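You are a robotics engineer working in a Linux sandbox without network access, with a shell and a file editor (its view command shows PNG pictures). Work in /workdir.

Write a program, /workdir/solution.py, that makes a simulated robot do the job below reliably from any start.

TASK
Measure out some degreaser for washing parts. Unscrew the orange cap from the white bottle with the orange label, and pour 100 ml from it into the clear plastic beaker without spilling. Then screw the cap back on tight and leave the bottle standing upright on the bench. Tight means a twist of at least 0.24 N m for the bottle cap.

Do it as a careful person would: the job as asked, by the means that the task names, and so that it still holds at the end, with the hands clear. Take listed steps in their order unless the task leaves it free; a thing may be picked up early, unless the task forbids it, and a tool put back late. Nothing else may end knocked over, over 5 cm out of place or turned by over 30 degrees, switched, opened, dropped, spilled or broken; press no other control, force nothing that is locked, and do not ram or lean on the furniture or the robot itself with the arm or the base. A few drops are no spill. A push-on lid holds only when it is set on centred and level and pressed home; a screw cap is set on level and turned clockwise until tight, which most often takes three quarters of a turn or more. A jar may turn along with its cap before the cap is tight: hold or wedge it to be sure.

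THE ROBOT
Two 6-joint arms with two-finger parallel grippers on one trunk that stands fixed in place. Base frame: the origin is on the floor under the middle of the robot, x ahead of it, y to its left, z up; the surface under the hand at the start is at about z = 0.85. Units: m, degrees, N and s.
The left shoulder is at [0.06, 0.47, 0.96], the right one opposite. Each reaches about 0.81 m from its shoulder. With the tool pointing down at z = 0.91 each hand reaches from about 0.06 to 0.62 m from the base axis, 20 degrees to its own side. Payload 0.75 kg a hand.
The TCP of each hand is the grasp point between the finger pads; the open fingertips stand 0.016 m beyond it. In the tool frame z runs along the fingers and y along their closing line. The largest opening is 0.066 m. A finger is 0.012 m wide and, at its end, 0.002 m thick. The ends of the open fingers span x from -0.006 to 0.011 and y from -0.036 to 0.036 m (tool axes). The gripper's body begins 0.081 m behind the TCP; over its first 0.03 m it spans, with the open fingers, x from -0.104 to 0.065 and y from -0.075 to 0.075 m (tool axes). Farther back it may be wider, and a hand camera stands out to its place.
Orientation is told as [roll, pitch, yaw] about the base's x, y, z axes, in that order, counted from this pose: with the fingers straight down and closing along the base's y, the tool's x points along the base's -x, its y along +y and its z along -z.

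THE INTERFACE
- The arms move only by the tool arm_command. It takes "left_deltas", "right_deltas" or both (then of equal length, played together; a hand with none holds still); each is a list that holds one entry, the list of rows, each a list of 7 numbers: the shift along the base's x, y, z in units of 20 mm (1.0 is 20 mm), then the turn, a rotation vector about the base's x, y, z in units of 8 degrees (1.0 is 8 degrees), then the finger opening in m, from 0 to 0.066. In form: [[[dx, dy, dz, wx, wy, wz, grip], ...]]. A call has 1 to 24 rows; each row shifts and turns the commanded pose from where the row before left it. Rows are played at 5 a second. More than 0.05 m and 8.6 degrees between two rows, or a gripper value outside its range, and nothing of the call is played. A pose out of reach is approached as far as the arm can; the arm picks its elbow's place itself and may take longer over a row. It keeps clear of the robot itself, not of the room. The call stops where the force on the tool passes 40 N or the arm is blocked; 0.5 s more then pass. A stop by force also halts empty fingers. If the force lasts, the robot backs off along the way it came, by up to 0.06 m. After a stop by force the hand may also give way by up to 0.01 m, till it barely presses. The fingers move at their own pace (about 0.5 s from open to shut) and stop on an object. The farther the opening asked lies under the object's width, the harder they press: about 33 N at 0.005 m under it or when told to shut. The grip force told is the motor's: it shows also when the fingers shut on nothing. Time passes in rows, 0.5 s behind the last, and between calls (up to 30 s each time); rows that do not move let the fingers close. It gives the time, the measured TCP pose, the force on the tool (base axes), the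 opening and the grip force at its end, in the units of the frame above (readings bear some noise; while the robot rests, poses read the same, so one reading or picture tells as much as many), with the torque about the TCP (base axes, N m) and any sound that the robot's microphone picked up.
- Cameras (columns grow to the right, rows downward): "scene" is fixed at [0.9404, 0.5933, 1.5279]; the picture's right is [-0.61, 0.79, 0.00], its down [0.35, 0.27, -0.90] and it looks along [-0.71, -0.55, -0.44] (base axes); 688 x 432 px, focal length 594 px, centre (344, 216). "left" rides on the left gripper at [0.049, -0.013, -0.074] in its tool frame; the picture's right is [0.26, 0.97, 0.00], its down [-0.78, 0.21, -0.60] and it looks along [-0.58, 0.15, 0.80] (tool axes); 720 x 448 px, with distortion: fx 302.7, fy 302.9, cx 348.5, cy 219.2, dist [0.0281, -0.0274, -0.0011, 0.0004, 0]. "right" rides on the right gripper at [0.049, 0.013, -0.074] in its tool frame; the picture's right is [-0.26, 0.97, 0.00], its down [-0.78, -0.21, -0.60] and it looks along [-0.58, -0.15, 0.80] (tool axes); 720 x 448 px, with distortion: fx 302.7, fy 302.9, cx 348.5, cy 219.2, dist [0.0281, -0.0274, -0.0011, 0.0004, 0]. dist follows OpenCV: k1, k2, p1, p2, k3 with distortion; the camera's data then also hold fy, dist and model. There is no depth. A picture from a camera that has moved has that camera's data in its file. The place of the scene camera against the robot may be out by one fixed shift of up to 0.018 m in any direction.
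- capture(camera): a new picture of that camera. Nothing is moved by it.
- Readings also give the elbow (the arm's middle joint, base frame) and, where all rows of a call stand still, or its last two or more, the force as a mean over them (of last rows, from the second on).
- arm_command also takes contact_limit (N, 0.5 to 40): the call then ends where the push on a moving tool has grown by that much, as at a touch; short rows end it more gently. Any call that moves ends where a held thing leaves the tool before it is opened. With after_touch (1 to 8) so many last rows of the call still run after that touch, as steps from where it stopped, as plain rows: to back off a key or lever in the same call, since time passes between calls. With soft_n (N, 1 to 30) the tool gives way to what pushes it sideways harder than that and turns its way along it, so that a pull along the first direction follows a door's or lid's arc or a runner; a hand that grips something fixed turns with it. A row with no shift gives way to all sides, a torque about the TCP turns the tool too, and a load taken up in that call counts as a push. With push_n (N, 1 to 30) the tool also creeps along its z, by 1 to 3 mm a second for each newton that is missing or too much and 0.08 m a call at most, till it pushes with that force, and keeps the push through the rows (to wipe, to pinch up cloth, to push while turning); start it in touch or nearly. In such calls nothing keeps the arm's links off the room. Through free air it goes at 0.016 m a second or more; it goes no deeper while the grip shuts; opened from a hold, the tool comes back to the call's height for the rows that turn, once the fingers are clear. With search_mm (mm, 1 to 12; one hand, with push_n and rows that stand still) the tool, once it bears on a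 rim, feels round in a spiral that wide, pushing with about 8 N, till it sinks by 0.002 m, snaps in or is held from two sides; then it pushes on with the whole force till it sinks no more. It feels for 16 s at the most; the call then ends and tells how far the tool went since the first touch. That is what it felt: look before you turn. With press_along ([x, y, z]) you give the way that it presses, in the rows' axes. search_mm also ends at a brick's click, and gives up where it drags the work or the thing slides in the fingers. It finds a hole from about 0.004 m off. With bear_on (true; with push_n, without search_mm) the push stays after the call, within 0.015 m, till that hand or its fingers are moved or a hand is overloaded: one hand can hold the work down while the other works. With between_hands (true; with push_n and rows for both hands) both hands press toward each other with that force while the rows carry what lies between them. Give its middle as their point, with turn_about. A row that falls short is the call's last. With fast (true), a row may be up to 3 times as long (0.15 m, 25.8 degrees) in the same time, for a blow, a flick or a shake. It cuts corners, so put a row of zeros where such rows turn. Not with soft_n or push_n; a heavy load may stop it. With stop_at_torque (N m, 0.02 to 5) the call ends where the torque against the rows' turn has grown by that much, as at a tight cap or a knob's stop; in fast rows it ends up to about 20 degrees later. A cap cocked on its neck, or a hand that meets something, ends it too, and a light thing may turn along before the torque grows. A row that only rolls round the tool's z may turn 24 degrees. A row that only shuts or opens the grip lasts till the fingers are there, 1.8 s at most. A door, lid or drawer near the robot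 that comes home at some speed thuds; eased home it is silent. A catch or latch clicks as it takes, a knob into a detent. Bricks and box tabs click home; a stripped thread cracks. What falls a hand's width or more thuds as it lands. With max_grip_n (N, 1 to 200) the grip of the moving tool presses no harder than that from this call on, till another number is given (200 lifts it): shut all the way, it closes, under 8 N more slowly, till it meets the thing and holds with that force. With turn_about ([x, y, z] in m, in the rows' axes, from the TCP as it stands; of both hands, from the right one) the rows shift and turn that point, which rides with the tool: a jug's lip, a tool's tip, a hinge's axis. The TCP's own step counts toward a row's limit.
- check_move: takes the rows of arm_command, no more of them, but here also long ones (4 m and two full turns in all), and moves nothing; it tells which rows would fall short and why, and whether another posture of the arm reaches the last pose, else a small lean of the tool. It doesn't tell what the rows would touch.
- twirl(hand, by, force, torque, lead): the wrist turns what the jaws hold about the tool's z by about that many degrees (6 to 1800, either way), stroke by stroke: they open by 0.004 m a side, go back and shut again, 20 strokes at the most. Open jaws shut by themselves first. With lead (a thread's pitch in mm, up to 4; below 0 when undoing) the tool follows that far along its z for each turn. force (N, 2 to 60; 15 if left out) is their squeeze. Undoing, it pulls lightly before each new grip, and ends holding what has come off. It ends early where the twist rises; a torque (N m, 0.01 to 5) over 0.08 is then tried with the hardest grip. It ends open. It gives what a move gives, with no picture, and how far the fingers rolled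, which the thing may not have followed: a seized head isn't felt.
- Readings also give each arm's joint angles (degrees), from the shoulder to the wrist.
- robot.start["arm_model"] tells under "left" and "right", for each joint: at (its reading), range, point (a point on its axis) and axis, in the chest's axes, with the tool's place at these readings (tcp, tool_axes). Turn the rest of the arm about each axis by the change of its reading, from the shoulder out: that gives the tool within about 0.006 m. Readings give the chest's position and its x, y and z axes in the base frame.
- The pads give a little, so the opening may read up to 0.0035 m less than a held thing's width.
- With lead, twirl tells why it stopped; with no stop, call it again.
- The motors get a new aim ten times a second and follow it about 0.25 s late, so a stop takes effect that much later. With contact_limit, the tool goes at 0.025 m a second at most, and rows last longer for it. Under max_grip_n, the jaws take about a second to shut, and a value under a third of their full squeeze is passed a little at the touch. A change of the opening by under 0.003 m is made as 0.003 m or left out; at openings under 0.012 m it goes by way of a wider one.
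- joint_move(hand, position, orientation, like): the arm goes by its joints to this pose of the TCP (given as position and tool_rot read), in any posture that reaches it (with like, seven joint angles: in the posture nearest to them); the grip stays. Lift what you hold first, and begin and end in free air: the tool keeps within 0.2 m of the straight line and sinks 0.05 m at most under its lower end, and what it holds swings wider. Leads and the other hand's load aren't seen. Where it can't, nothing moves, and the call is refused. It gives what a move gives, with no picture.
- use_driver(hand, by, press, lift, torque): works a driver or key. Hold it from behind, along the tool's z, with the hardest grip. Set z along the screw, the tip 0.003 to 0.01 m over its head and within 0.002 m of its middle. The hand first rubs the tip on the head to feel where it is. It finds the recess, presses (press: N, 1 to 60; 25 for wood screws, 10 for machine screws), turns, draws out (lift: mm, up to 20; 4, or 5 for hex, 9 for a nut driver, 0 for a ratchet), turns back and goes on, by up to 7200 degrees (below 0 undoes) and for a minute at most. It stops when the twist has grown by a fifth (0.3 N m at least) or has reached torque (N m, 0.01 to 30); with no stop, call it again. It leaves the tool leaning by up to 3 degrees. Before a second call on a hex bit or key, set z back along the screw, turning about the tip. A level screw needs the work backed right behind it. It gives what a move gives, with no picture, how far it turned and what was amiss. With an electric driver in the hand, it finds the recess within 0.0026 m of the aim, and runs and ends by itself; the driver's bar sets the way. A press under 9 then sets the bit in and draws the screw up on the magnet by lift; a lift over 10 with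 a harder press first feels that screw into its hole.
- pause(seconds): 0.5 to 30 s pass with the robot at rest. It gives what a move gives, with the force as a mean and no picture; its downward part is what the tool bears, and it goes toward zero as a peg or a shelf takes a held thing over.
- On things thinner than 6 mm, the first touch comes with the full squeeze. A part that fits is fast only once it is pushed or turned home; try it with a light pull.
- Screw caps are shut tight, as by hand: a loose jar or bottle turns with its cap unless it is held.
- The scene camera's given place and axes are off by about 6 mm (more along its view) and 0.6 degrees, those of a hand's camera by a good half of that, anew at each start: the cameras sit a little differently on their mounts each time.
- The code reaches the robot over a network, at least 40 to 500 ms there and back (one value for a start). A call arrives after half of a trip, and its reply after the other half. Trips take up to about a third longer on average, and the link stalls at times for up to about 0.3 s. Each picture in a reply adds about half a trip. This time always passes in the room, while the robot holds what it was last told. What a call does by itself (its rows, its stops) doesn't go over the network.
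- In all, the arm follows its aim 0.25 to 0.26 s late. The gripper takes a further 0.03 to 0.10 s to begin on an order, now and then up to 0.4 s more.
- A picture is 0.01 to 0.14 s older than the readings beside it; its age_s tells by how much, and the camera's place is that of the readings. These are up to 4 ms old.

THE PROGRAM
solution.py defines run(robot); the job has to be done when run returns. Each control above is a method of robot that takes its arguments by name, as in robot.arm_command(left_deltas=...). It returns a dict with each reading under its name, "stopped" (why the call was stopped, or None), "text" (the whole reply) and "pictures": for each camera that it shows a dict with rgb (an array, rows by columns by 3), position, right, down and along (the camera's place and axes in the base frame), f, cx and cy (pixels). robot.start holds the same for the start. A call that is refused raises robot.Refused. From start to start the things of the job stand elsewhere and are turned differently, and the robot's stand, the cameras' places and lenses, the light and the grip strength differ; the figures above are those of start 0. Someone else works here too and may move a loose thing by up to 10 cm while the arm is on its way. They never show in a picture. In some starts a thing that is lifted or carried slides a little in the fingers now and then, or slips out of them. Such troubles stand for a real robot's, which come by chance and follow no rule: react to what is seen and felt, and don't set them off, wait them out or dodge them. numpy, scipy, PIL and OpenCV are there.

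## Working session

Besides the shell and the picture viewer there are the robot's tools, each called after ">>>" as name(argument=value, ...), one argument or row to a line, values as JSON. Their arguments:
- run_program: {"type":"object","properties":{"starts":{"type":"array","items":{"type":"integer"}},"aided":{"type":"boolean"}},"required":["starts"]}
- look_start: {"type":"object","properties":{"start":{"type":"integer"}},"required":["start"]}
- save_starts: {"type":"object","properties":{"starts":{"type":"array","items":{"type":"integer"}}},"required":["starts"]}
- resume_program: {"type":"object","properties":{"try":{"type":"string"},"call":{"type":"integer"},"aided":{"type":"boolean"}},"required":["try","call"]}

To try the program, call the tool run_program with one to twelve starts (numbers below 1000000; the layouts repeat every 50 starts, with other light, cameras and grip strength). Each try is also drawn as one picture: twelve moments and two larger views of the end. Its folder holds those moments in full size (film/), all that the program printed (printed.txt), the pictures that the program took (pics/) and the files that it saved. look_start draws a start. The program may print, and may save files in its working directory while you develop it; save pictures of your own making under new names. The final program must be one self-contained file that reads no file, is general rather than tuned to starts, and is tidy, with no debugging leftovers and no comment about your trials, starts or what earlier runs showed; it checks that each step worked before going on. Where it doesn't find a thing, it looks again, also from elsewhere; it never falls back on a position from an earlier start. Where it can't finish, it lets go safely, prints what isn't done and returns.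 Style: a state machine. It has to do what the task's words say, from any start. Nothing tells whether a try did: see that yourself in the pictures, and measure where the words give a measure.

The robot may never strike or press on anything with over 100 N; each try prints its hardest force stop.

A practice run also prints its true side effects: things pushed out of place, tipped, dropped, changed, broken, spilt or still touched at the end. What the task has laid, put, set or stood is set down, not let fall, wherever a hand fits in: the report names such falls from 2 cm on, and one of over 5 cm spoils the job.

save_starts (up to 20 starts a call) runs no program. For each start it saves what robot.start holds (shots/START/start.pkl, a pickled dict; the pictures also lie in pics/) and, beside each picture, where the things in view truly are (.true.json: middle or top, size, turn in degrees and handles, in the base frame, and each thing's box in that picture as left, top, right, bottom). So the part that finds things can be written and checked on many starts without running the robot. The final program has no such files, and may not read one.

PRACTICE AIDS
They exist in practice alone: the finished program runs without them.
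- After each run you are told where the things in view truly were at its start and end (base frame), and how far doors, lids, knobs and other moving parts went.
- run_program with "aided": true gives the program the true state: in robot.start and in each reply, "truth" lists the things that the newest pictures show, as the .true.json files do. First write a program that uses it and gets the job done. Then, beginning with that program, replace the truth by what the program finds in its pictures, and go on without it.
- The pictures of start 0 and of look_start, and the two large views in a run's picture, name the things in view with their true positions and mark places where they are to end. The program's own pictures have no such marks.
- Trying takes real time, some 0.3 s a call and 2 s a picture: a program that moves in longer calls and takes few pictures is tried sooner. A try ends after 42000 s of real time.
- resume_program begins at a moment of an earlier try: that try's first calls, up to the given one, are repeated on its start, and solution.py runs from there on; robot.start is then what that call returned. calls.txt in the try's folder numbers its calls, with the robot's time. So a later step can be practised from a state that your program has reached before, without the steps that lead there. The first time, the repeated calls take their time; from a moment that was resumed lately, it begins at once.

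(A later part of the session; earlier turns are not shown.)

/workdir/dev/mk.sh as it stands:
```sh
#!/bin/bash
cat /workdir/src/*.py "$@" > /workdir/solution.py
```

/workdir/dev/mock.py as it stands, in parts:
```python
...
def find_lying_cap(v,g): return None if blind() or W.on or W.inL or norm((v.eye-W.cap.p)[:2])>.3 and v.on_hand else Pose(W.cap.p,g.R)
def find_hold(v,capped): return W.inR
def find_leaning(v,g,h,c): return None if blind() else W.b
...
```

```bash
cd /workdir && sed -i 's/^def find_hold(v,capped): return W.inR/def hollowness(v,c): return -.05\ndef find_hold(v,capped): return W.inR/' dev/mock.py && cat src/*.py > /tmp/new.py && timeout 550 python3 dev/mock.py /tmp/new.py 3 none capdrop stop fetch 2>&1 | cut -c1-400; dev/mk.sh dev/hook.py; python3 -m py_compile solution.py
```

```text
none; V=100 th=281 t=342 n=0; V=100 th=281 t=326 n=0; V=99 th=281 t=346 n=0
capdrop; V=99 th=281 t=370 n=2; V=0 th=0 t=258 n=5 FAIL unscrew: the left hand missed the cap | unscrew: the left hand missed the cap | Not done: the dose is not poured (about 0 ml are in the beak; V=99 th=281 t=346 n=0
stop; V=100 th=281 t=351 n=0; V=100 th=281 t=326 n=0; V=99 th=281 t=454 n=1
fetch; V=0 th=270 t=34 n=2 FAIL fetch: no place is free where both hands reach the bottle | fetch: no place is free where both hands reach the bottle | Not done: the dose is not poured (about 0 ml are in the beak; V=97 th=281 t=357 n=0; V=101 th=281 t=379 n=0
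```

>>> run_program(
  starts=[200,201,203,206,207,210,213,216,222,226,228,232],
)

```text
start 200: the program ran to its end; ended at 489 s after 315 calls; force stops 0; side effects: none; picture: runs/067_start200/film.png
truly, at the start (base frame, m): degreaser bottle middle [0.462, -0.044, 0.944], turned 11.0 degrees; wash beaker middle [0.512, -0.183, 0.895], turned -12.0 degrees; bottle cap middle [0.462, -0.044, 1.033], turned 11.0 degrees; lock ring middle [0.6, -0.38, 0.9], turned -90.0 degrees; yellow harness brake connector middle [0.599, 0.139, 0.865], turned -60.0 degrees; blue-ringed harness throttle connector middle [0.609, 0.153, 0.868], turned -80.0 degrees; green harness display connector middle [0.62, 0.151, 0.876], turned -59.0 degrees; yellow-ringed harness brake connector middle [0.607, 0.178, 0.864], turned -121.0 degrees; wiring harness middle [0.595, 0.189, 0.857], turned 163.0 degrees
truly, at the end (base frame, m): degreaser bottle middle [0.391, 0.156, 0.944], turned 48.0 degrees; wash beaker middle [0.512, -0.183, 0.895], turned -12.0 degrees; bottle cap middle [0.391, 0.156, 1.034], turned 121.0 degrees; yellow harness brake connector middle [0.599, 0.139, 0.865], turned -60.0 degrees; blue-ringed harness throttle connector middle [0.609, 0.153, 0.868], turned -80.0 degrees; green harness display connector middle [0.62, 0.151, 0.876], turned -59.0 degrees; yellow-ringed harness brake connector middle [0.607, 0.178, 0.864], turned -121.0 degrees; wiring harness middle [0.595, 0.189, 0.857], turned 163.0 degrees; test lead plug middle [0.591, 0.516, 0.855], turned 96.0 degrees; harness branch middle [0.629, 0.199, 0.869]; harness branch middle [0.632, 0.194, 0.865]; harness cable middle [0.64, 0.169, 0.859]; harness main connector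 middle [0.644, 0.138, 0.856], turned 56.0 degrees; harness branch middle [0.633, 0.197, 0.858]; harness branch middle [0.639, 0.19, 0.859]; right brake handle middle [0.663, 0.056, 0.862], turned to -0.0 degrees (shut 0.0, open 22.0)
truly, parts that move: left brake handle turns from 0 (shut) to 22 (open) degrees: -0 at the start, -0 to -0 on the way, -0 at the end; right brake handle turns from 0 (shut) to 22 (open) degrees: -0 at the start, -0 to -0 on the way, -0 at the end; right barrel adjuster turns from 0 (shut) to 1800 (open) degrees: 0 at the start, 0 to 0 on the way, 0 at the end; left barrel adjuster turns from 0 (shut) to 1800 (open) degrees: 0 at the start, 0 to 0 on the way, 0 at the end
315 Done: about 102 ml poured, cap tight, bottle standing

start 201: the program ran to its end; ended at 532 s after 315 calls; force stops 0; side effects: none; picture: runs/067_start201/film.png
truly, at the start (base frame, m): degreaser bottle middle [0.439, 0.112, 0.944], turned -83.0 degrees; wash beaker middle [0.409, -0.107, 0.895], turned -31.0 degrees; bottle cap middle [0.439, 0.112, 1.033], turned -83.0 degrees; microfibre cloth middle [0.38, -0.562, 0.853], its own corners [[0.27, -0.467, 0.854], [0.285, -0.669, 0.853], [0.489, -0.657, 0.855], [0.476, -0.452, 0.856]], 100% lying open; nail brush middle [0.52, -0.42, 0.867], turned -5.0 degrees; yellow harness brake connector middle [0.549, 0.189, 0.865], turned -60.0 degrees; blue-ringed harness throttle connector middle [0.559, 0.203, 0.868], turned -80.0 degrees; green harness display connector middle [0.57, 0.201, 0.876], turned -59.0 degrees; yellow-ringed harness brake connector middle [0.557, 0.228, 0.864], turned -121.0 degrees; wiring harness middle [0.545, 0.239, 0.857], turned 163.0 degrees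; lock ring middle [0.55, -0.33, 0.9], turned -90.0 degrees; harness branch middle [0.579, 0.249, 0.869]; harness branch middle [0.582, 0.244, 0.865]; harness branch middle [0.583, 0.247, 0.858]; harness cable middle [0.59, 0.219, 0.859]; harness branch middle [0.589, 0.24, 0.859]
truly, at the end (base frame, m): degreaser bottle middle [0.38, 0.133, 0.944], turned -65.0 degrees; wash beaker middle [0.409, -0.107, 0.895], turned -31.0 degrees; bottle cap middle [0.38, 0.133, 1.034], turned -11.0 degrees; yellow harness brake connector middle [0.549, 0.189, 0.865], turned -60.0 degrees; green harness display connector middle [0.57, 0.201, 0.876], turned -59.0 degrees; yellow-ringed harness brake connector middle [0.557, 0.228, 0.864], turned -121.0 degrees; wiring harness middle [0.545, 0.239, 0.857], turned 163.0 degrees; right brake handle middle [0.613, 0.106, 0.862], turned to -0.0 degrees (shut 0.0, open 22.0); harness main connector middle [0.594, 0.188, 0.856], turned 56.0 degrees; harness branch middle [0.579, 0.249, 0.869]; harness cable middle [0.59, 0.219, 0.859]; left brake handle middle [0.633, -0.012, 0.862], turned to -0.0 degrees (shut 0.0, open 22.0); harness branch middle [0.582, 0.244, 0.865]; harness branch middle [0.583, 0.247, 0.858]; harness branch middle [0.589, 0.24, 0.859]; brake lever lead middle [0.649, 0.058, 0.855]
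truly, parts that move: left brake handle turns from 0 (shut) to 22 (open) degrees: -0 at the start, -0 to -0 on the way, -0 at the end; right brake handle turns from 0 (shut) to 22 (open) degrees: -0 at the start, -0 to -0 on the way, -0 at the end
315 Done: about 100 ml poured, cap tight, bottle standing

start 203: the program ran to its end; ended at 424 s after 333 calls; force stops 0; side effects: none; picture: runs/067_start203/film.png
truly, at the start (base frame, m): degreaser bottle middle [0.497, 0.041, 0.944], turned -64.0 degrees; wash beaker middle [0.523, -0.265, 0.895], turned -128.0 degrees; bottle cap middle [0.497, 0.041, 1.033], turned -64.0 degrees
truly, at the end (base frame, m): degreaser bottle middle [0.414, 0.159, 0.944], turned -55.0 degrees; wash beaker middle [0.523, -0.265, 0.895], turned -128.0 degrees; bottle cap middle [0.414, 0.159, 1.034], turned 12.0 degrees; yellow harness brake connector middle [0.649, 0.189, 0.865], turned -60.0 degrees; green harness display connector middle [0.67, 0.201, 0.876], turned -59.0 degrees; yellow-ringed harness brake connector middle [0.657, 0.228, 0.864], turned -121.0 degrees; test lead plug middle [0.641, 0.566, 0.855], turned 96.0 degrees; wiring harness middle [0.645, 0.239, 0.857], turned 163.0 degrees; right brake handle middle [0.713, 0.105, 0.862], turned to -0.0 degrees (shut 0.0, open 22.0); harness main connector middle [0.694, 0.187, 0.856], turned 56.0 degrees; harness branch middle [0.679, 0.249, 0.869]; harness cable middle [0.69, 0.218, 0.859]; harness branch middle [0.682, 0.244, 0.865]; harness branch middle [0.683, 0.247, 0.858]; harness branch middle [0.689, 0.24, 0.859]; left brake handle middle [0.733, -0.013, 0.862], turned to -0.0 degrees (shut 0.0, open 22.0)
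truly, parts that move: left brake handle turns from 0 (shut) to 22 (open) degrees: -0 at the start, -0 to -0 on the way, -0 at the end; right brake handle turns from 0 (shut) to 22 (open) degrees: -0 at the start, -0 to -0 on the way, -0 at the end
42 the bottle has shifted in the fingers
333 Done: about 99 ml poured, cap tight, bottle standing

start 206: the program ran to its end; ended at 442 s after 344 calls; force stops 0; side effects: none; picture: runs/067_start206/film.png
truly, at the start (base frame, m): degreaser bottle middle [0.463, 0.0, 0.944], turned 153.0 degrees; wash beaker middle [0.361, -0.236, 0.895], turned -129.0 degrees; bottle cap middle [0.463, 0.0, 1.033], turned 153.0 degrees; test lead plug middle [0.541, 0.566, 0.855], turned 96.0 degrees; lock ring middle [0.55, -0.33, 0.9], turned -90.0 degrees
truly, at the end (base frame, m): degreaser bottle middle [0.347, 0.131, 0.944], turned -179.0 degrees; wash beaker middle [0.361, -0.236, 0.895], turned -129.0 degrees; bottle cap middle [0.347, 0.131, 1.034], turned -139.0 degrees; right brake handle middle [0.613, 0.105, 0.862], turned to -0.0 degrees (shut 0.0, open 22.0); left brake handle middle [0.633, -0.012, 0.862], turned to -0.0 degrees (shut 0.0, open 22.0); chainring middle [0.697, 0.39, 0.86], turned 95.0 degrees; brake lever lead middle [0.649, 0.058, 0.855]; left brake lever middle [0.652, 0.052, 0.865], turned -90.0 degrees; right brake lever middle [0.675, 0.13, 0.865], turned -90.0 degrees
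truly, parts that move: left brake handle turns from 0 (shut) to 22 (open) degrees: -0 at the start, -0 to -0 on the way, -0 at the end; right brake handle turns from 0 (shut) to 22 (open) degrees: -0 at the start, -0 to -0 on the way, -0 at the end; left barrel adjuster turns from 0 (shut) to 1800 (open) degrees: 0 at the start, 0 to 0 on the way, 0 at the end
344 Done: about 100 ml poured, cap tight, bottle standing

start 207: the program ran to its end; ended at 422 s after 321 calls; force stops 1, the hardest at 40 N; side effects: none; picture: runs/067_start207/film.png
truly, at the start (base frame, m): degreaser bottle middle [0.476, 0.086, 0.944], turned 72.0 degrees; wash beaker middle [0.541, -0.056, 0.895], turned 170.0 degrees; bottle cap middle [0.476, 0.086, 1.033], turned 72.0 degrees
truly, at the end (base frame, m): degreaser bottle middle [0.399, 0.166, 0.944], turned 94.0 degrees; wash beaker middle [0.541, -0.056, 0.895], turned 170.0 degrees; bottle cap middle [0.399, 0.166, 1.034], turned 164.0 degrees; green harness display connector middle [0.67, 0.201, 0.876], turned -59.0 degrees; harness branch middle [0.679, 0.249, 0.869]; right brake handle middle [0.713, 0.106, 0.862], turned to -0.0 degrees (shut 0.0, open 22.0); harness cable middle [0.69, 0.219, 0.859]; left brake handle middle [0.733, -0.012, 0.862], turned to -0.0 degrees (shut 0.0, open 22.0)
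truly, parts that move: left brake handle turns from 0 (shut) to 22 (open) degrees: -0 at the start, -0 to -0 on the way, -0 at the end; right brake handle turns from 0 (shut) to 22 (open) degrees: -0 at the start, -0 to -0 on the way, -0 at the end; left barrel adjuster turns from 0 (shut) to 1800 (open) degrees: 0 at the start, 0 to 0 on the way, 0 at the end
321 Done: about 99 ml poured, cap tight, bottle standing

start 210: the program ran to its end; ended at 507 s after 326 calls; force stops 0; side effects: none; picture: runs/067_start210/film.png
truly, at the start (base frame, m): degreaser bottle middle [0.469, 0.051, 0.944], turned 75.0 degrees; wash beaker middle [0.487, -0.203, 0.895], turned -10.0 degrees; bottle cap middle [0.469, 0.051, 1.033], turned 75.0 degrees; yellow harness brake connector middle [0.599, 0.189, 0.865], turned -60.0 degrees; green harness display connector middle [0.62, 0.201, 0.876], turned -59.0 degrees
truly, at the end (base frame, m): degreaser bottle middle [0.382, 0.134, 0.944], turned 83.0 degrees; wash beaker middle [0.487, -0.203, 0.895], turned -10.0 degrees; bottle cap middle [0.382, 0.134, 1.034], turned 162.0 degrees; yellow harness brake connector middle [0.599, 0.189, 0.865], turned -60.0 degrees; test lead plug middle [0.591, 0.566, 0.855], turned 96.0 degrees; green harness display connector middle [0.62, 0.201, 0.876], turned -59.0 degrees; yellow-ringed harness brake connector middle [0.607, 0.228, 0.864], turned -121.0 degrees; wiring harness middle [0.595, 0.239, 0.857], turned 163.0 degrees; harness branch middle [0.629, 0.249, 0.869]; right brake handle middle [0.663, 0.106, 0.862], turned to -0.0 degrees (shut 0.0, open 22.0); harness branch middle [0.632, 0.244, 0.865]; harness main connector middle [0.644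, 0.188, 0.856], turned 56.0 degrees; harness branch middle [0.633, 0.247, 0.858]; harness cable middle [0.64, 0.219, 0.859]; harness branch middle [0.639, 0.24, 0.859]; left brake handle middle [0.683, -0.012, 0.862], turned to -0.0 degrees (shut 0.0, open 22.0)
truly, parts that move: left brake handle turns from 0 (shut) to 22 (open) degrees: -0 at the start, -0 to -0 on the way, -0 at the end; right brake handle turns from 0 (shut) to 22 (open) degrees: -0 at the start, -0 to -0 on the way, -0 at the end; left barrel adjuster turns from 0 (shut) to 1800 (open) degrees: 0 at the start, 0 to 0 on the way, 0 at the end
326 Done: about 99 ml poured, cap tight, bottle standing

start 213: the program ran to its end; ended at 449 s after 331 calls; force stops 0; side effects: none; picture: runs/067_start213/film.png
truly, at the start (base frame, m): degreaser bottle middle [0.549, 0.072, 0.944], turned -97.0 degrees; wash beaker middle [0.447, -0.133, 0.895], turned 76.0 degrees; bottle cap middle [0.549, 0.072, 1.033], turned -97.0 degrees
truly, at the end (base frame, m): degreaser bottle middle [0.398, 0.158, 0.944], turned -79.0 degrees; wash beaker middle [0.447, -0.133, 0.895], turned 76.0 degrees; bottle cap middle [0.398, 0.158, 1.034], turned -15.0 degrees; yellow harness brake connector middle [0.649, 0.189, 0.865], turned -60.0 degrees; blue-ringed harness throttle connector middle [0.659, 0.203, 0.868], turned -80.0 degrees; green harness display connector middle [0.67, 0.201, 0.876], turned -59.0 degrees; yellow-ringed harness brake connector middle [0.657, 0.228, 0.864], turned -121.0 degrees; test lead plug middle [0.641, 0.566, 0.855], turned 96.0 degrees; wiring harness middle [0.645, 0.239, 0.857], turned 163.0 degrees; harness branch middle [0.679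, 0.249, 0.869]; harness main connector middle [0.694, 0.187, 0.856], turned 56.0 degrees; right brake handle middle [0.713, 0.105, 0.862], turned to -0.0 degrees (shut 0.0, open 22.0); harness branch middle [0.682, 0.244, 0.865]; harness cable middle [0.69, 0.218, 0.859]; harness branch middle [0.683, 0.247, 0.858]; harness branch middle [0.689, 0.24, 0.859]
truly, parts that move: left brake handle turns from 0 (shut) to 22 (open) degrees: -0 at the start, -0 to -0 on the way, -0 at the end; right brake handle turns from 0 (shut) to 22 (open) degrees: -0 at the start, -0 to -0 on the way, -0 at the end
238 the bottle has shifted in the fingers
331 Done: about 99 ml poured, cap tight, bottle standing

start 216: the program ran to its end; ended at 444 s after 297 calls; force stops 0; side effects: none; picture: runs/067_start216/film.png
truly, at the start (base frame, m): degreaser bottle middle [0.405, 0.064, 0.944], turned 111.0 degrees; wash beaker middle [0.334, -0.157, 0.895], turned 106.0 degrees; bottle cap middle [0.405, 0.064, 1.033], turned 111.0 degrees; yellow harness brake connector middle [0.599, 0.139, 0.865], turned -60.0 degrees; blue-ringed harness throttle connector middle [0.609, 0.153, 0.868], turned -80.0 degrees; wiring harness middle [0.595, 0.189, 0.857], turned 163.0 degrees; yellow-ringed harness brake connector middle [0.607, 0.178, 0.864], turned -121.0 degrees; green harness display connector middle [0.62, 0.151, 0.876], turned -59.0 degrees
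truly, at the end (base frame, m): degreaser bottle middle [0.385, 0.136, 0.944], turned 120.0 degrees; wash beaker middle [0.334, -0.157, 0.895], turned 106.0 degrees; bottle cap middle [0.385, 0.136, 1.034], turned -175.0 degrees; yellow harness brake connector middle [0.599, 0.139, 0.865], turned -60.0 degrees; blue-ringed harness throttle connector middle [0.609, 0.153, 0.868], turned -80.0 degrees; green harness display connector middle [0.62, 0.151, 0.876], turned -59.0 degrees; test lead plug middle [0.591, 0.516, 0.855], turned 96.0 degrees; yellow-ringed harness brake connector middle [0.607, 0.178, 0.864], turned -121.0 degrees; wiring harness middle [0.595, 0.189, 0.857], turned 163.0 degrees; harness branch middle [0.629, 0.199, 0.869]; harness main connector middle [0.644, 0.138, 0.856], turned 56.0 degrees; harness branch middle [0.632, 0.194, 0.865]; harness cable middle [0.64, 0.169, 0.859]; right brake handle middle [0.663, 0.056, 0.862], turned to -0.0 degrees (shut 0.0, open 22.0); harness branch middle [0.633, 0.197, 0.858]; harness branch middle [0.639, 0.19, 0.859]
truly, parts that move: left brake handle turns from 0 (shut) to 22 (open) degrees: -0 at the start, -0 to -0 on the way, -0 at the end; right brake handle turns from 0 (shut) to 22 (open) degrees: -0 at the start, -0 to -0 on the way, -0 at the end
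297 Done: about 101 ml poured, cap tight, bottle standing

start 222: the program ran to its end; ended at 469 s after 335 calls; force stops 0; side effects: none; picture: runs/067_start222/film.png
truly, at the start (base frame, m): degreaser bottle middle [0.526, 0.085, 0.944], turned 116.0 degrees; wash beaker middle [0.496, -0.203, 0.895], turned 136.0 degrees; bottle cap middle [0.526, 0.085, 1.033], turned 116.0 degrees
truly, at the end (base frame, m): degreaser bottle middle [0.446, 0.184, 0.944], turned 124.0 degrees; wash beaker middle [0.496, -0.203, 0.895], turned 136.0 degrees; bottle cap middle [0.446, 0.184, 1.034], turned -161.0 degrees; yellow harness brake connector middle [0.699, 0.189, 0.865], turned -60.0 degrees; green harness display connector middle [0.72, 0.201, 0.876], turned -59.0 degrees; harness branch middle [0.729, 0.249, 0.869]; harness cable middle [0.74, 0.219, 0.859]; right brake handle middle [0.763, 0.106, 0.862], turned to -0.0 degrees (shut 0.0, open 22.0)
truly, parts that move: left brake handle turns from 0 (shut) to 22 (open) degrees: -0 at the start, -0 to -0 on the way, -0 at the end; right brake handle turns from 0 (shut) to 22 (open) degrees: -0 at the start, -0 to -0 on the way, -0 at the end; left barrel adjuster turns from 0 (shut) to 1800 (open) degrees: 0 at the start, 0 to 0 on the way, 0 at the end; right barrel adjuster turns from 0 (shut) to 1800 (open) degrees: 0 at the start, 0 to 0 on the way, 0 at the end
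335 Done: about 99 ml poured, cap tight, bottle standing

start 226: the program ran to its end; ended at 446 s after 355 calls; force stops 0; side effects: none; picture: runs/067_start226/film.png
truly, at the start (base frame, m): degreaser bottle middle [0.442, 0.093, 0.944], turned -6.0 degrees; wash beaker middle [0.577, -0.163, 0.895], turned 133.0 degrees; bottle cap middle [0.442, 0.093, 1.033], turned -6.0 degrees; yellow harness brake connector middle [0.649, 0.189, 0.865], turned -60.0 degrees
truly, at the end (base frame, m): degreaser bottle middle [0.412, 0.162, 0.944], turned 6.0 degrees; wash beaker middle [0.577, -0.163, 0.895], turned 133.0 degrees; bottle cap middle [0.412, 0.162, 1.034], turned 66.0 degrees; yellow harness brake connector middle [0.649, 0.189, 0.865], turned -60.0 degrees; green harness display connector middle [0.67, 0.201, 0.876], turned -59.0 degrees; yellow-ringed harness brake connector middle [0.657, 0.228, 0.864], turned -121.0 degrees; wiring harness middle [0.645, 0.239, 0.857], turned 163.0 degrees; harness branch middle [0.679, 0.249, 0.869]; harness main connector middle [0.694, 0.187, 0.856], turned 56.0 degrees; harness branch middle [0.682, 0.244, 0.865]; right brake handle middle [0.713, 0.105, 0.862], turned to -0.0 degrees (shut 0.0, open 22.0); harness cable middle [0.69, 0.218, 0.859]; harness branch middle [0.683, 0.247, 0.858]; harness branch middle [0.689, 0.24, 0.859]; left brake handle middle [0.733, -0.013, 0.862], turned to -0.0 degrees (shut 0.0, open 22.0); brake lever lead middle [0.749, 0.058, 0.855]
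truly, parts that move: right brake handle turns from 0 (shut) to 22 (open) degrees: -0 at the start, -0 to -0 on the way, -0 at the end; left brake handle turns from 0 (shut) to 22 (open) degrees: -0 at the start, -0 to -0 on the way, -0 at the end; left barrel adjuster turns from 0 (shut) to 1800 (open) degrees: 0 at the start, 0 to 0 on the way, 0 at the end
251 the bottle has shifted in the fingers
355 Done: about 98 ml poured, cap tight, bottle standing

start 228: the program ran to its end; ended at 559 s after 331 calls; force stops 0; side effects: none; picture: runs/067_start228/film.png
truly, at the start (base frame, m): degreaser bottle middle [0.495, 0.157, 0.944], turned -81.0 degrees; wash beaker middle [0.419, -0.214, 0.895], turned 112.0 degrees; bottle cap middle [0.495, 0.157, 1.033], turned -81.0 degrees
truly, at the end (base frame, m): degreaser bottle middle [0.398, 0.175, 0.944], turned -74.0 degrees; wash beaker middle [0.419, -0.214, 0.895], turned 112.0 degrees; bottle cap middle [0.398, 0.175, 1.034], turned -5.0 degrees; yellow harness brake connector middle [0.649, 0.189, 0.865], turned -60.0 degrees; green harness display connector middle [0.67, 0.201, 0.876], turned -59.0 degrees; yellow-ringed harness brake connector middle [0.657, 0.228, 0.864], turned -121.0 degrees; wiring harness middle [0.645, 0.239, 0.857], turned 163.0 degrees; test lead plug middle [0.641, 0.566, 0.855], turned 96.0 degrees; harness branch middle [0.679, 0.249, 0.869]; harness main connector middle [0.694, 0.188, 0.856], turned 56.0 degrees; harness branch middle [0.682, 0.244, 0.865]; harness cable middle [0.69, 0.219, 0.859]; right brake handle middle [0.713, 0.106, 0.862], turned to -0.0 degrees (shut 0.0, open 22.0); harness branch middle [0.683, 0.247, 0.858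]; harness branch middle [0.689, 0.24, 0.859]
truly, parts that move: right brake handle turns from 0 (shut) to 22 (open) degrees: -0 at the start, -0 to -0 on the way, -0 at the end; left brake handle turns from 0 (shut) to 22 (open) degrees: -0 at the start, -0 to -0 on the way, -0 at the end
331 Done: about 102 ml poured, cap tight, bottle standing

start 232: the program ran to its end; ended at 647 s after 376 calls; force stops 0; side effects: none; picture: runs/067_start232/film.png
truly, at the start (base frame, m): degreaser bottle middle [0.499, 0.196, 0.944], turned 71.0 degrees; wash beaker middle [0.482, -0.249, 0.895], turned -8.0 degrees; bottle cap middle [0.499, 0.196, 1.033], turned 71.0 degrees; yellow harness brake connector middle [0.599, 0.189, 0.865], turned -60.0 degrees; wiring harness middle [0.595, 0.239, 0.857], turned 163.0 degrees; yellow-ringed harness brake connector middle [0.607, 0.228, 0.864], turned -121.0 degrees; green harness display connector middle [0.62, 0.201, 0.876], turned -59.0 degrees; harness branch middle [0.629, 0.249, 0.869]; harness branch middle [0.632, 0.244, 0.865]
truly, at the end (base frame, m): degreaser bottle middle [0.385, 0.153, 0.944], turned 77.0 degrees; wash beaker middle [0.482, -0.249, 0.895], turned -8.0 degrees; bottle cap middle [0.385, 0.153, 1.034], turned 142.0 degrees; yellow harness brake connector middle [0.599, 0.189, 0.865], turned -60.0 degrees; green harness display connector middle [0.62, 0.201, 0.876], turned -59.0 degrees; test lead plug middle [0.591, 0.566, 0.855], turned 96.0 degrees; yellow-ringed harness brake connector middle [0.607, 0.228, 0.864], turned -121.0 degrees; wiring harness middle [0.595, 0.239, 0.857], turned 163.0 degrees; right brake handle middle [0.663, 0.106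, 0.862], turned to -0.0 degrees (shut 0.0, open 22.0); harness branch middle [0.629, 0.249, 0.869]; harness main connector middle [0.644, 0.188, 0.856], turned 56.0 degrees; harness cable middle [0.64, 0.219, 0.859]; harness branch middle [0.632, 0.244, 0.865]; harness branch middle [0.633, 0.247, 0.858]; harness branch middle [0.639, 0.24, 0.859]; left brake handle middle [0.683, -0.012, 0.862], turned to -0.0 degrees (shut 0.0, open 22.0)
truly, parts that move: left brake handle turns from 0 (shut) to 22 (open) degrees: -0 at the start, -0 to -0 on the way, -0 at the end; right brake handle turns from 0 (shut) to 22 (open) degrees: -0 at the start, -0 to -0 on the way, -0 at the end; right barrel adjuster turns from 0 (shut) to 1800 (open) degrees: 0 at the start, 0 to 0 on the way, 0 at the end
33 fetch: the left arm was stopped on its way
35 take_stock: the left arm was stopped on its way
376 Done: about 98 ml poured, cap tight, bottle standing
```

```bash
cd /workdir; rm -rf dev/src_ctx13b; cp -r src dev/src_ctx13b; sed -n 1,40p runs/067_start232/log.txt | cut -c1-420; echo ======; grep -n -B6 -A5 "force on the tool" runs/067_start207/log.txt | cut -c1-330
```

```text
== 0 t=0.0 survey
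[2 t=2.8] survey [0.4798 0.214  0.85  ] [ 0.4635 -0.2335  0.9459] 
== 2 t=2.8 approach
[8 t=15.8] hover err=41.5 cap=[0.5056 0.1815 1.0305] ax=[0. 0.] 
[9 t=15.8] look_round [ 0.4894 -0.266   0.9458] to_room=[-0.0257  0.0325  0.    ] bench=0.8568 edge=0.298 gap=0.208 
== 9 t=15.8 fetch
[12 t=23.8] sight_cap in tool [-45.3635  -5.415   82.4546] [-0.0918 -0.0316] cam=0.74 sup=[1.  0.9] left p=[0.4572 0.2301 1.1193] aim-p=[-0. -2. -0.] w=0.0661 q=[30.8, 21.1, 0.0, 49.5, 0.8, 104.5, -0.5]
[16 t=30.4] sight_cap in tool [-1.1785 -0.6204 37.1229] [-0.1002 -0.0157] cam=0.74 sup=[1.   0.92] left p=[0.4959 0.1986 1.0773] aim-p=[ 2. -3.  1.] w=0.0661 q=[32.0, 32.4, 0.0, 39.2, -0.2, 103.3, 0.6]
[22 t=38.7] sight_cap in tool [-0.0533 -0.3649 14.3351] [-0.0978 -0.0196] cam=0.74 sup=[1.   0.94] left p=[0.4984 0.1964 1.0547] aim-p=[-2.  1. 18.] w=0.0661 q=[32.0, 31.4, 0.0, 45.4, 0.0, 98.2, 0.5]
[25 t=43.2] sight_cap in tool [-1.6354 -1.1529 -2.7664] [-0.0986 -0.0202] cam=0.74 sup=[0.97 0.96] left p=[0.4988 0.1968 1.0374] aim-p=[-1.  0. 17.] w=0.0661 q=[31.9, 30.3, 0.0, 50.6, 0.0, 94.0, 0.5]
  [33] !! arm_command ['stopped in row 1 (left hand): the held thing left the tool; the commanded pose is now the measured one']
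[33 t=56.2] SETBACK the left arm was stopped on its way left p=[0.498  0.1941 1.0581] aim-p=[0. 0. 0.] w=0.0 q=[32.1, 32.6, 0.0, 42.6, 0.2, 100.2, 0.7] right p=[0.3526 0.0586 1.022 ] aim-p=[ 1. -1. 11.] w=0.0661 q=[65.9, 19.3, 0.0, 100.1, 49.9, -19.8, -44.2] 
PRINT fetch: the left arm was stopped on its way
== 33 t=56.2 take_stock
  [35] !! arm_command ['left hand out of reach, approached as far as the arm can: row 5 (row 5: the arm is stretched; short by 0.01 m and 0.0 degrees)']
[35 t=60.7] SETBACK the left arm was stopped on its way left p=[0.4975 0.1943 1.1042] aim-p=[0. 0. 0.] w=0.0655 q=[32.2, 41.3, 0.0, 17.2, 0.2, 116.2, 0.8] right p=[0.3526 0.0585 1.0218] aim-p=[ 1. -1. 11.] w=0.0661 q=[66.0, 19.3, 0.0, 100.1, 49.9, -19.9, -44.2] 
PRINT take_stock: the left arm was stopped on its way
== 35 t=60.7 take_stock
[36 t=62.2] free_left left p=[0.4974 0.1945 1.1045] aim-p=[ 0. -0. -0.] w=0.0655 q=[32.2, 41.4, 0.0, 16.8, 0.2, 116.4, 0.8]
== 36 t=62.2 survey
[38 t=65.2] survey [0.5009 0.1786 0.85  ] [ 0.4888 -0.2654  0.9438] 
== 38 t=65.2 approach
[43 t=73.0] hover err=4.9 cap=[0.5019 0.1767 1.0286] ax=[0. 0.] 
[44 t=73.0] look_round [ 0.4898 -0.2673  0.9438] to_room=[-0.0268  0.0345  0.    ] bench=0.8548 edge=0.296 gap=0.206 
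== 44 t=73.0 fetch
[47 t=81.5] sight_cap in tool [-47.5306  -5.9704  82.3846] [-0.091  -0.0202] cam=0.74 sup=[0.99 0.94] left p=[0.451  0.2268 1.1192] aim-p=[ 1. -1. -0.] w=0.0655 q=[31.8, 20.2, 0.0, 51.0, 0.0, 103.9, -0.3]
[50 t=86.7] sight_cap in tool [-1.5239 -1.5092 35.4055] [-0.0899 -0.019 ] cam=0.74 sup=[0.98 1.  ] left p=[0.4922 0.1952 1.0756] aim-p=[ 0. -2.  1.] w=0.0655 q=[32.5, 32.4, 0.0, 39.5, 0.0, 103.5, 0.4]
[55 t=93.6] sight_cap in tool [-0.2662  0.0165 17.9791] [-0.0979 -0.0177] cam=0.74 sup=[0.99 0.98] left p=[0.4934 0.1922 1.0583] aim-p=[-2.  2. 18.] w=0.0655 q=[32.7, 31.0, 0.0, 45.3, -0.2, 98.7, 0.7]
[58 t=98.2] sight_cap in tool [-1.8932 -0.3791 -4.0966] [-0.0955 -0.0182] cam=0.74 sup=[0.99 1.  ] left p=[0.4939 0.1921 1.0362] aim-p=[-1.  1. 18.] w=0.0655 q=[32.7, 30.0, 0.0, 51.4, -0.1, 93.7, 0.7]
   steps [(1057.1, 19.0, 4.8), (1050.8, 19.0, 4.5), (1045.0, 19.0, 5.2), (1039.0, 19.0, 4.1), (1036.2, 16.0, 5.1), (1036.4, 10.0, 7.0)]
   land from left p=[0.4108 0.1461 1.0622] aim-p=[-4.  2. 20.] w=0.0319 q to left p=[0.4073 0.1482 1.0364] aim-p=[-0. -0. 10.] w=0.0319 q
[70 t=119.8] free_left left p=[0.4054 0.1493 1.1052] aim-p=[ 2. -1.  1.] w=0.0659 q=[43.4, 18.9, 0.0, 55.9, -1.2, 97.1, 11.3]
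== 71 t=121.7 survey
[73 t=124.3] survey [0.4176 0.1298 0.85  ] [ 0.49   -0.2675  0.9444] 
== 73 t=124.3 approach
[78 t=131.7] hover err=5.1 cap=[0.4195 0.1292 1.0283] ax=[0. 0.] 
[79 t=131.7] look_round [ 0.4918 -0.2678  0.9451] to_room=[-0.0284  0.0345  0.    ] bench=0.8561 edge=0.298 gap=0.122 
[83 t=139.2] hover err=6.4 cap=[0.4249 0.1323 1.0297] ax=[-0.0179  0.0606] 
== 83 t=139.2 straddle
[84 t=139.2] look_round [ 0.4971 -0.2647  0.9449] to_room=[-0.0338  0.0315  0.    ] bench=0.8559 edge=0.306 gap=0.122 
======
38-[96 t=120.6] free_left left p=[0.4325 0.3447 0.9281] aim-p=[ 4. -3. 14.] w=0.066 q=[18.5, 10.4, 0.0, 102.4, 0.3, 66.0, 150.1]
39-[98 t=121.7] sight_cap in tool [-0.4395  1.019  65.2027] [-0.0125  0.0148] cam=0.90 sup=[0.81] left p=[0.4329 0.3445 0.9289] aim-p=[ 4. -3. 13.] w=0.066 q=[18.5, 10.3, 0.0, 102.4, 0.3, 66.0, 150.2]
40-[98 t=121.7] lay_cap lying=[0.4334 0.3433 0.8557] up=[-0.0385  0.0105] left p=[0.4329 0.3445 0.9289] aim-p=[ 4. -3. 13.] w=0.066 q=[18.5, 10.3, 0.0, 102.4, 0.3, 66.0, 150.2] 
41-== 98 t=121.7 carry
42-[100 t=124.9] look_round [ 0.5222 -0.0466  0.9419] to_room=[ 0.0153 -0.0146 -0.    ] bench=0.8529 edge=0.331 gap=0.056 
43-[105 t=130.4] lift right p=[0.3791 0.1747 0.9525] aim-p=[-0. -2. 57.] w=0.0634 q=[66.9, 49.3, 0.0, 72.0, 21.6, -32.9, -22.2]
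44:  [106] !! arm_command ['stops so far: 1, the hardest at 40 N', 'stopped in row 4 (right hand): the force on the tool passed its limit at 40 N (the readings are from after the stop); the commanded pose is now the measured one']
45-[109 t=140.0] haul right p=[0.371  0.1651 1.0925] aim-p=[ -1. -12.  38.] w=0.0634 q=[67.2, 34.9, 0.0, 69.9, 40.3, -18.2, -42.7]
46-[111 t=145.5] haul right p=[ 0.5243 -0.0608  1.0927] aim-p=[-1. -3. -4.] w=0.0634 q=[58.0, 32.9, 0.0, 74.1, 81.2, -63.5, -71.3]
47-== 111 t=145.5 take_aim
48-[122 t=162.4] find_hold ('h=83.6 at=[0.  0.6 2.3] lean=0.3 side=-0.6', array([0.87, 0.37, 0.93])) was h=84.4 at=[0. 0. 0.] lean=0.0 side=-0.0 w 0.0634 0.0634
49-[124 t=167.1] sight_spout True sup=[0.99 0.57 0.37] pic=22
```

View /workdir/runs/067_start232/film.png

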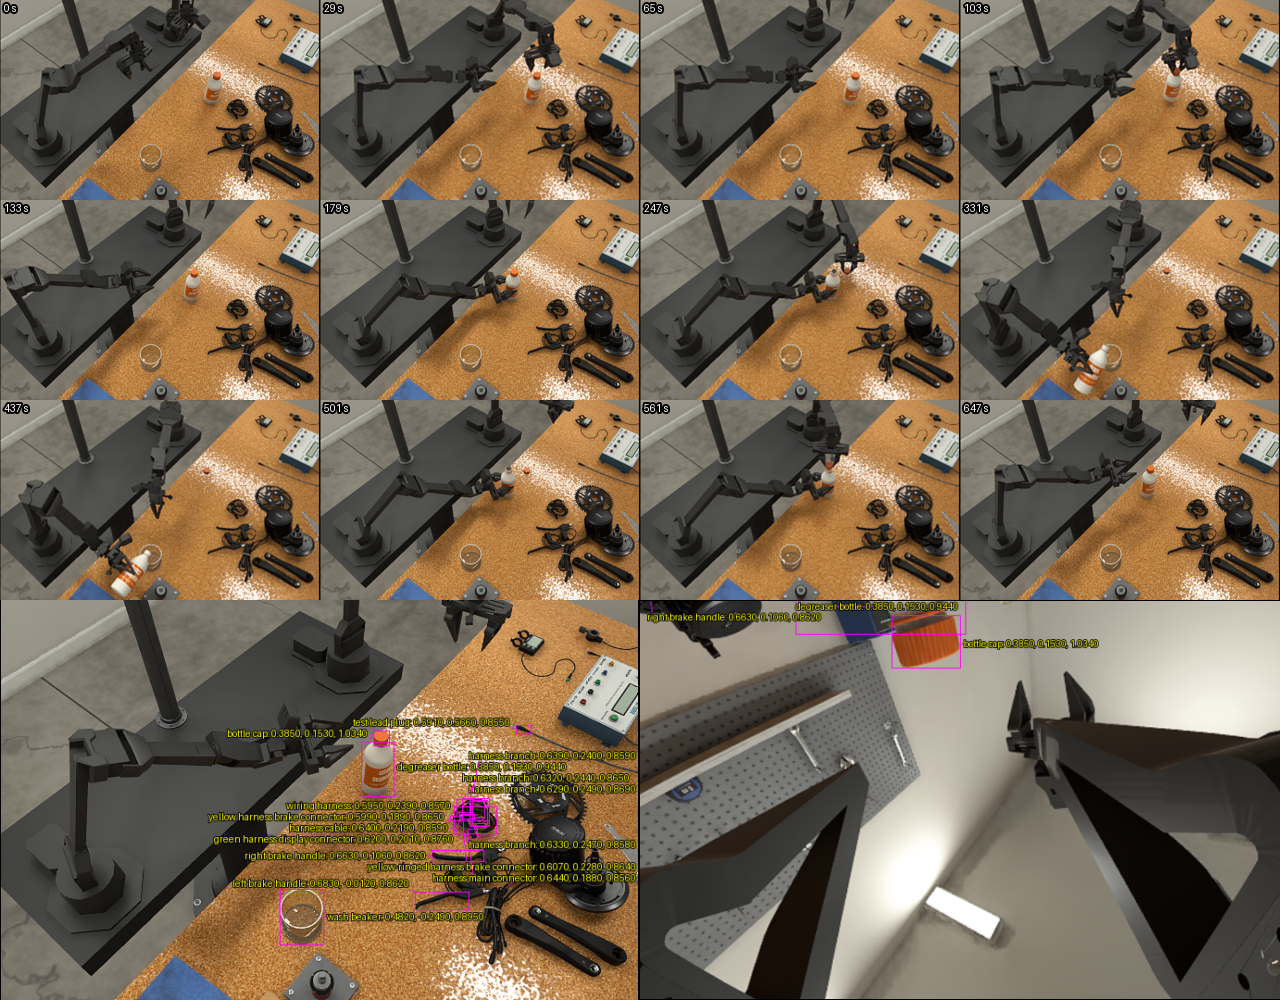

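```bash
cd /workdir && cat dev/mk.sh && ls src dev && wc -l src/*.py && ls /tmp/unused.py; ls runs | tail -30
```

```text
#!/bin/bash
cat /workdir/src/*.py "$@" > /workdir/solution.py
dev:
calb.py
calf.py
calk.py
camerr.py
capz.py
dump.py
e1.py
e10.py
e11.py
e12.py
e13.py
e14.py
e15.py
e16.py
e17.py
e18.py
e19.py
e2.py
e20.py
e21.py
e3.py
e3lib.py
e4.py
e5.py
e6.py
e7.py
e8.py
e9.py
ed.py
gap.py
gap2.py
grasps.py
hook.py
jt.py
leanset.pkl
leanset.py
letgo.py
lib0.py
list.py
lr.py
lr2.py
lv.py
m_left0.png
m_left1.png
m_left2.png
m_right0.png
m_right1.png
m_right2.png
m_scene0.png
m_scene1.png
m_scene2.png
mk.sh
mock.py
mont.py
p1.py
playset.pkl
res.sh
slide.py
solution_062.py
src_ctx10a
src_ctx11a
src_ctx11b
src_ctx12a
src_ctx13a
src_ctx13b
src_ctx4
src_ctx5
src_ctx6
src_ctx7
src_ctx8
src_ctx9
t.py
t28.py
t29.py
t30.py
t31.py
t32.py
t33.py
t34.py
t35.py
t36.py
t37.py
t38.py
t40.py
t41.py
t42.py
t43.py
t44.py
t65.py
t66.py
t67.py
t68.py
unwrap.py
util.py
v.png
vis.py
vol.py
which.py
z.png
z.py

src:
a_head.py
b_view.py
c_find.py
d_level.py
e_arms.py
f_plan.py
g_job.py
  117 src/a_head.py
  261 src/b_view.py
  288 src/c_find.py
   29 src/d_level.py
  251 src/e_arms.py
  158 src/f_plan.py
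  887 src/g_job.py
 1991 total
/tmp/unused.py
065_start48
065_start49
065_start5
065_start54
065_start8
065_start9
066_start12
066_start13
066_start2
066_start30
066_start41
066_start45
066_start48
066_start49
066_start5
066_start54
066_start8
066_start9
067_start200
067_start201
067_start203
067_start206
067_start207
067_start210
067_start213
067_start216
067_start222
067_start226
067_start228
067_start232
```

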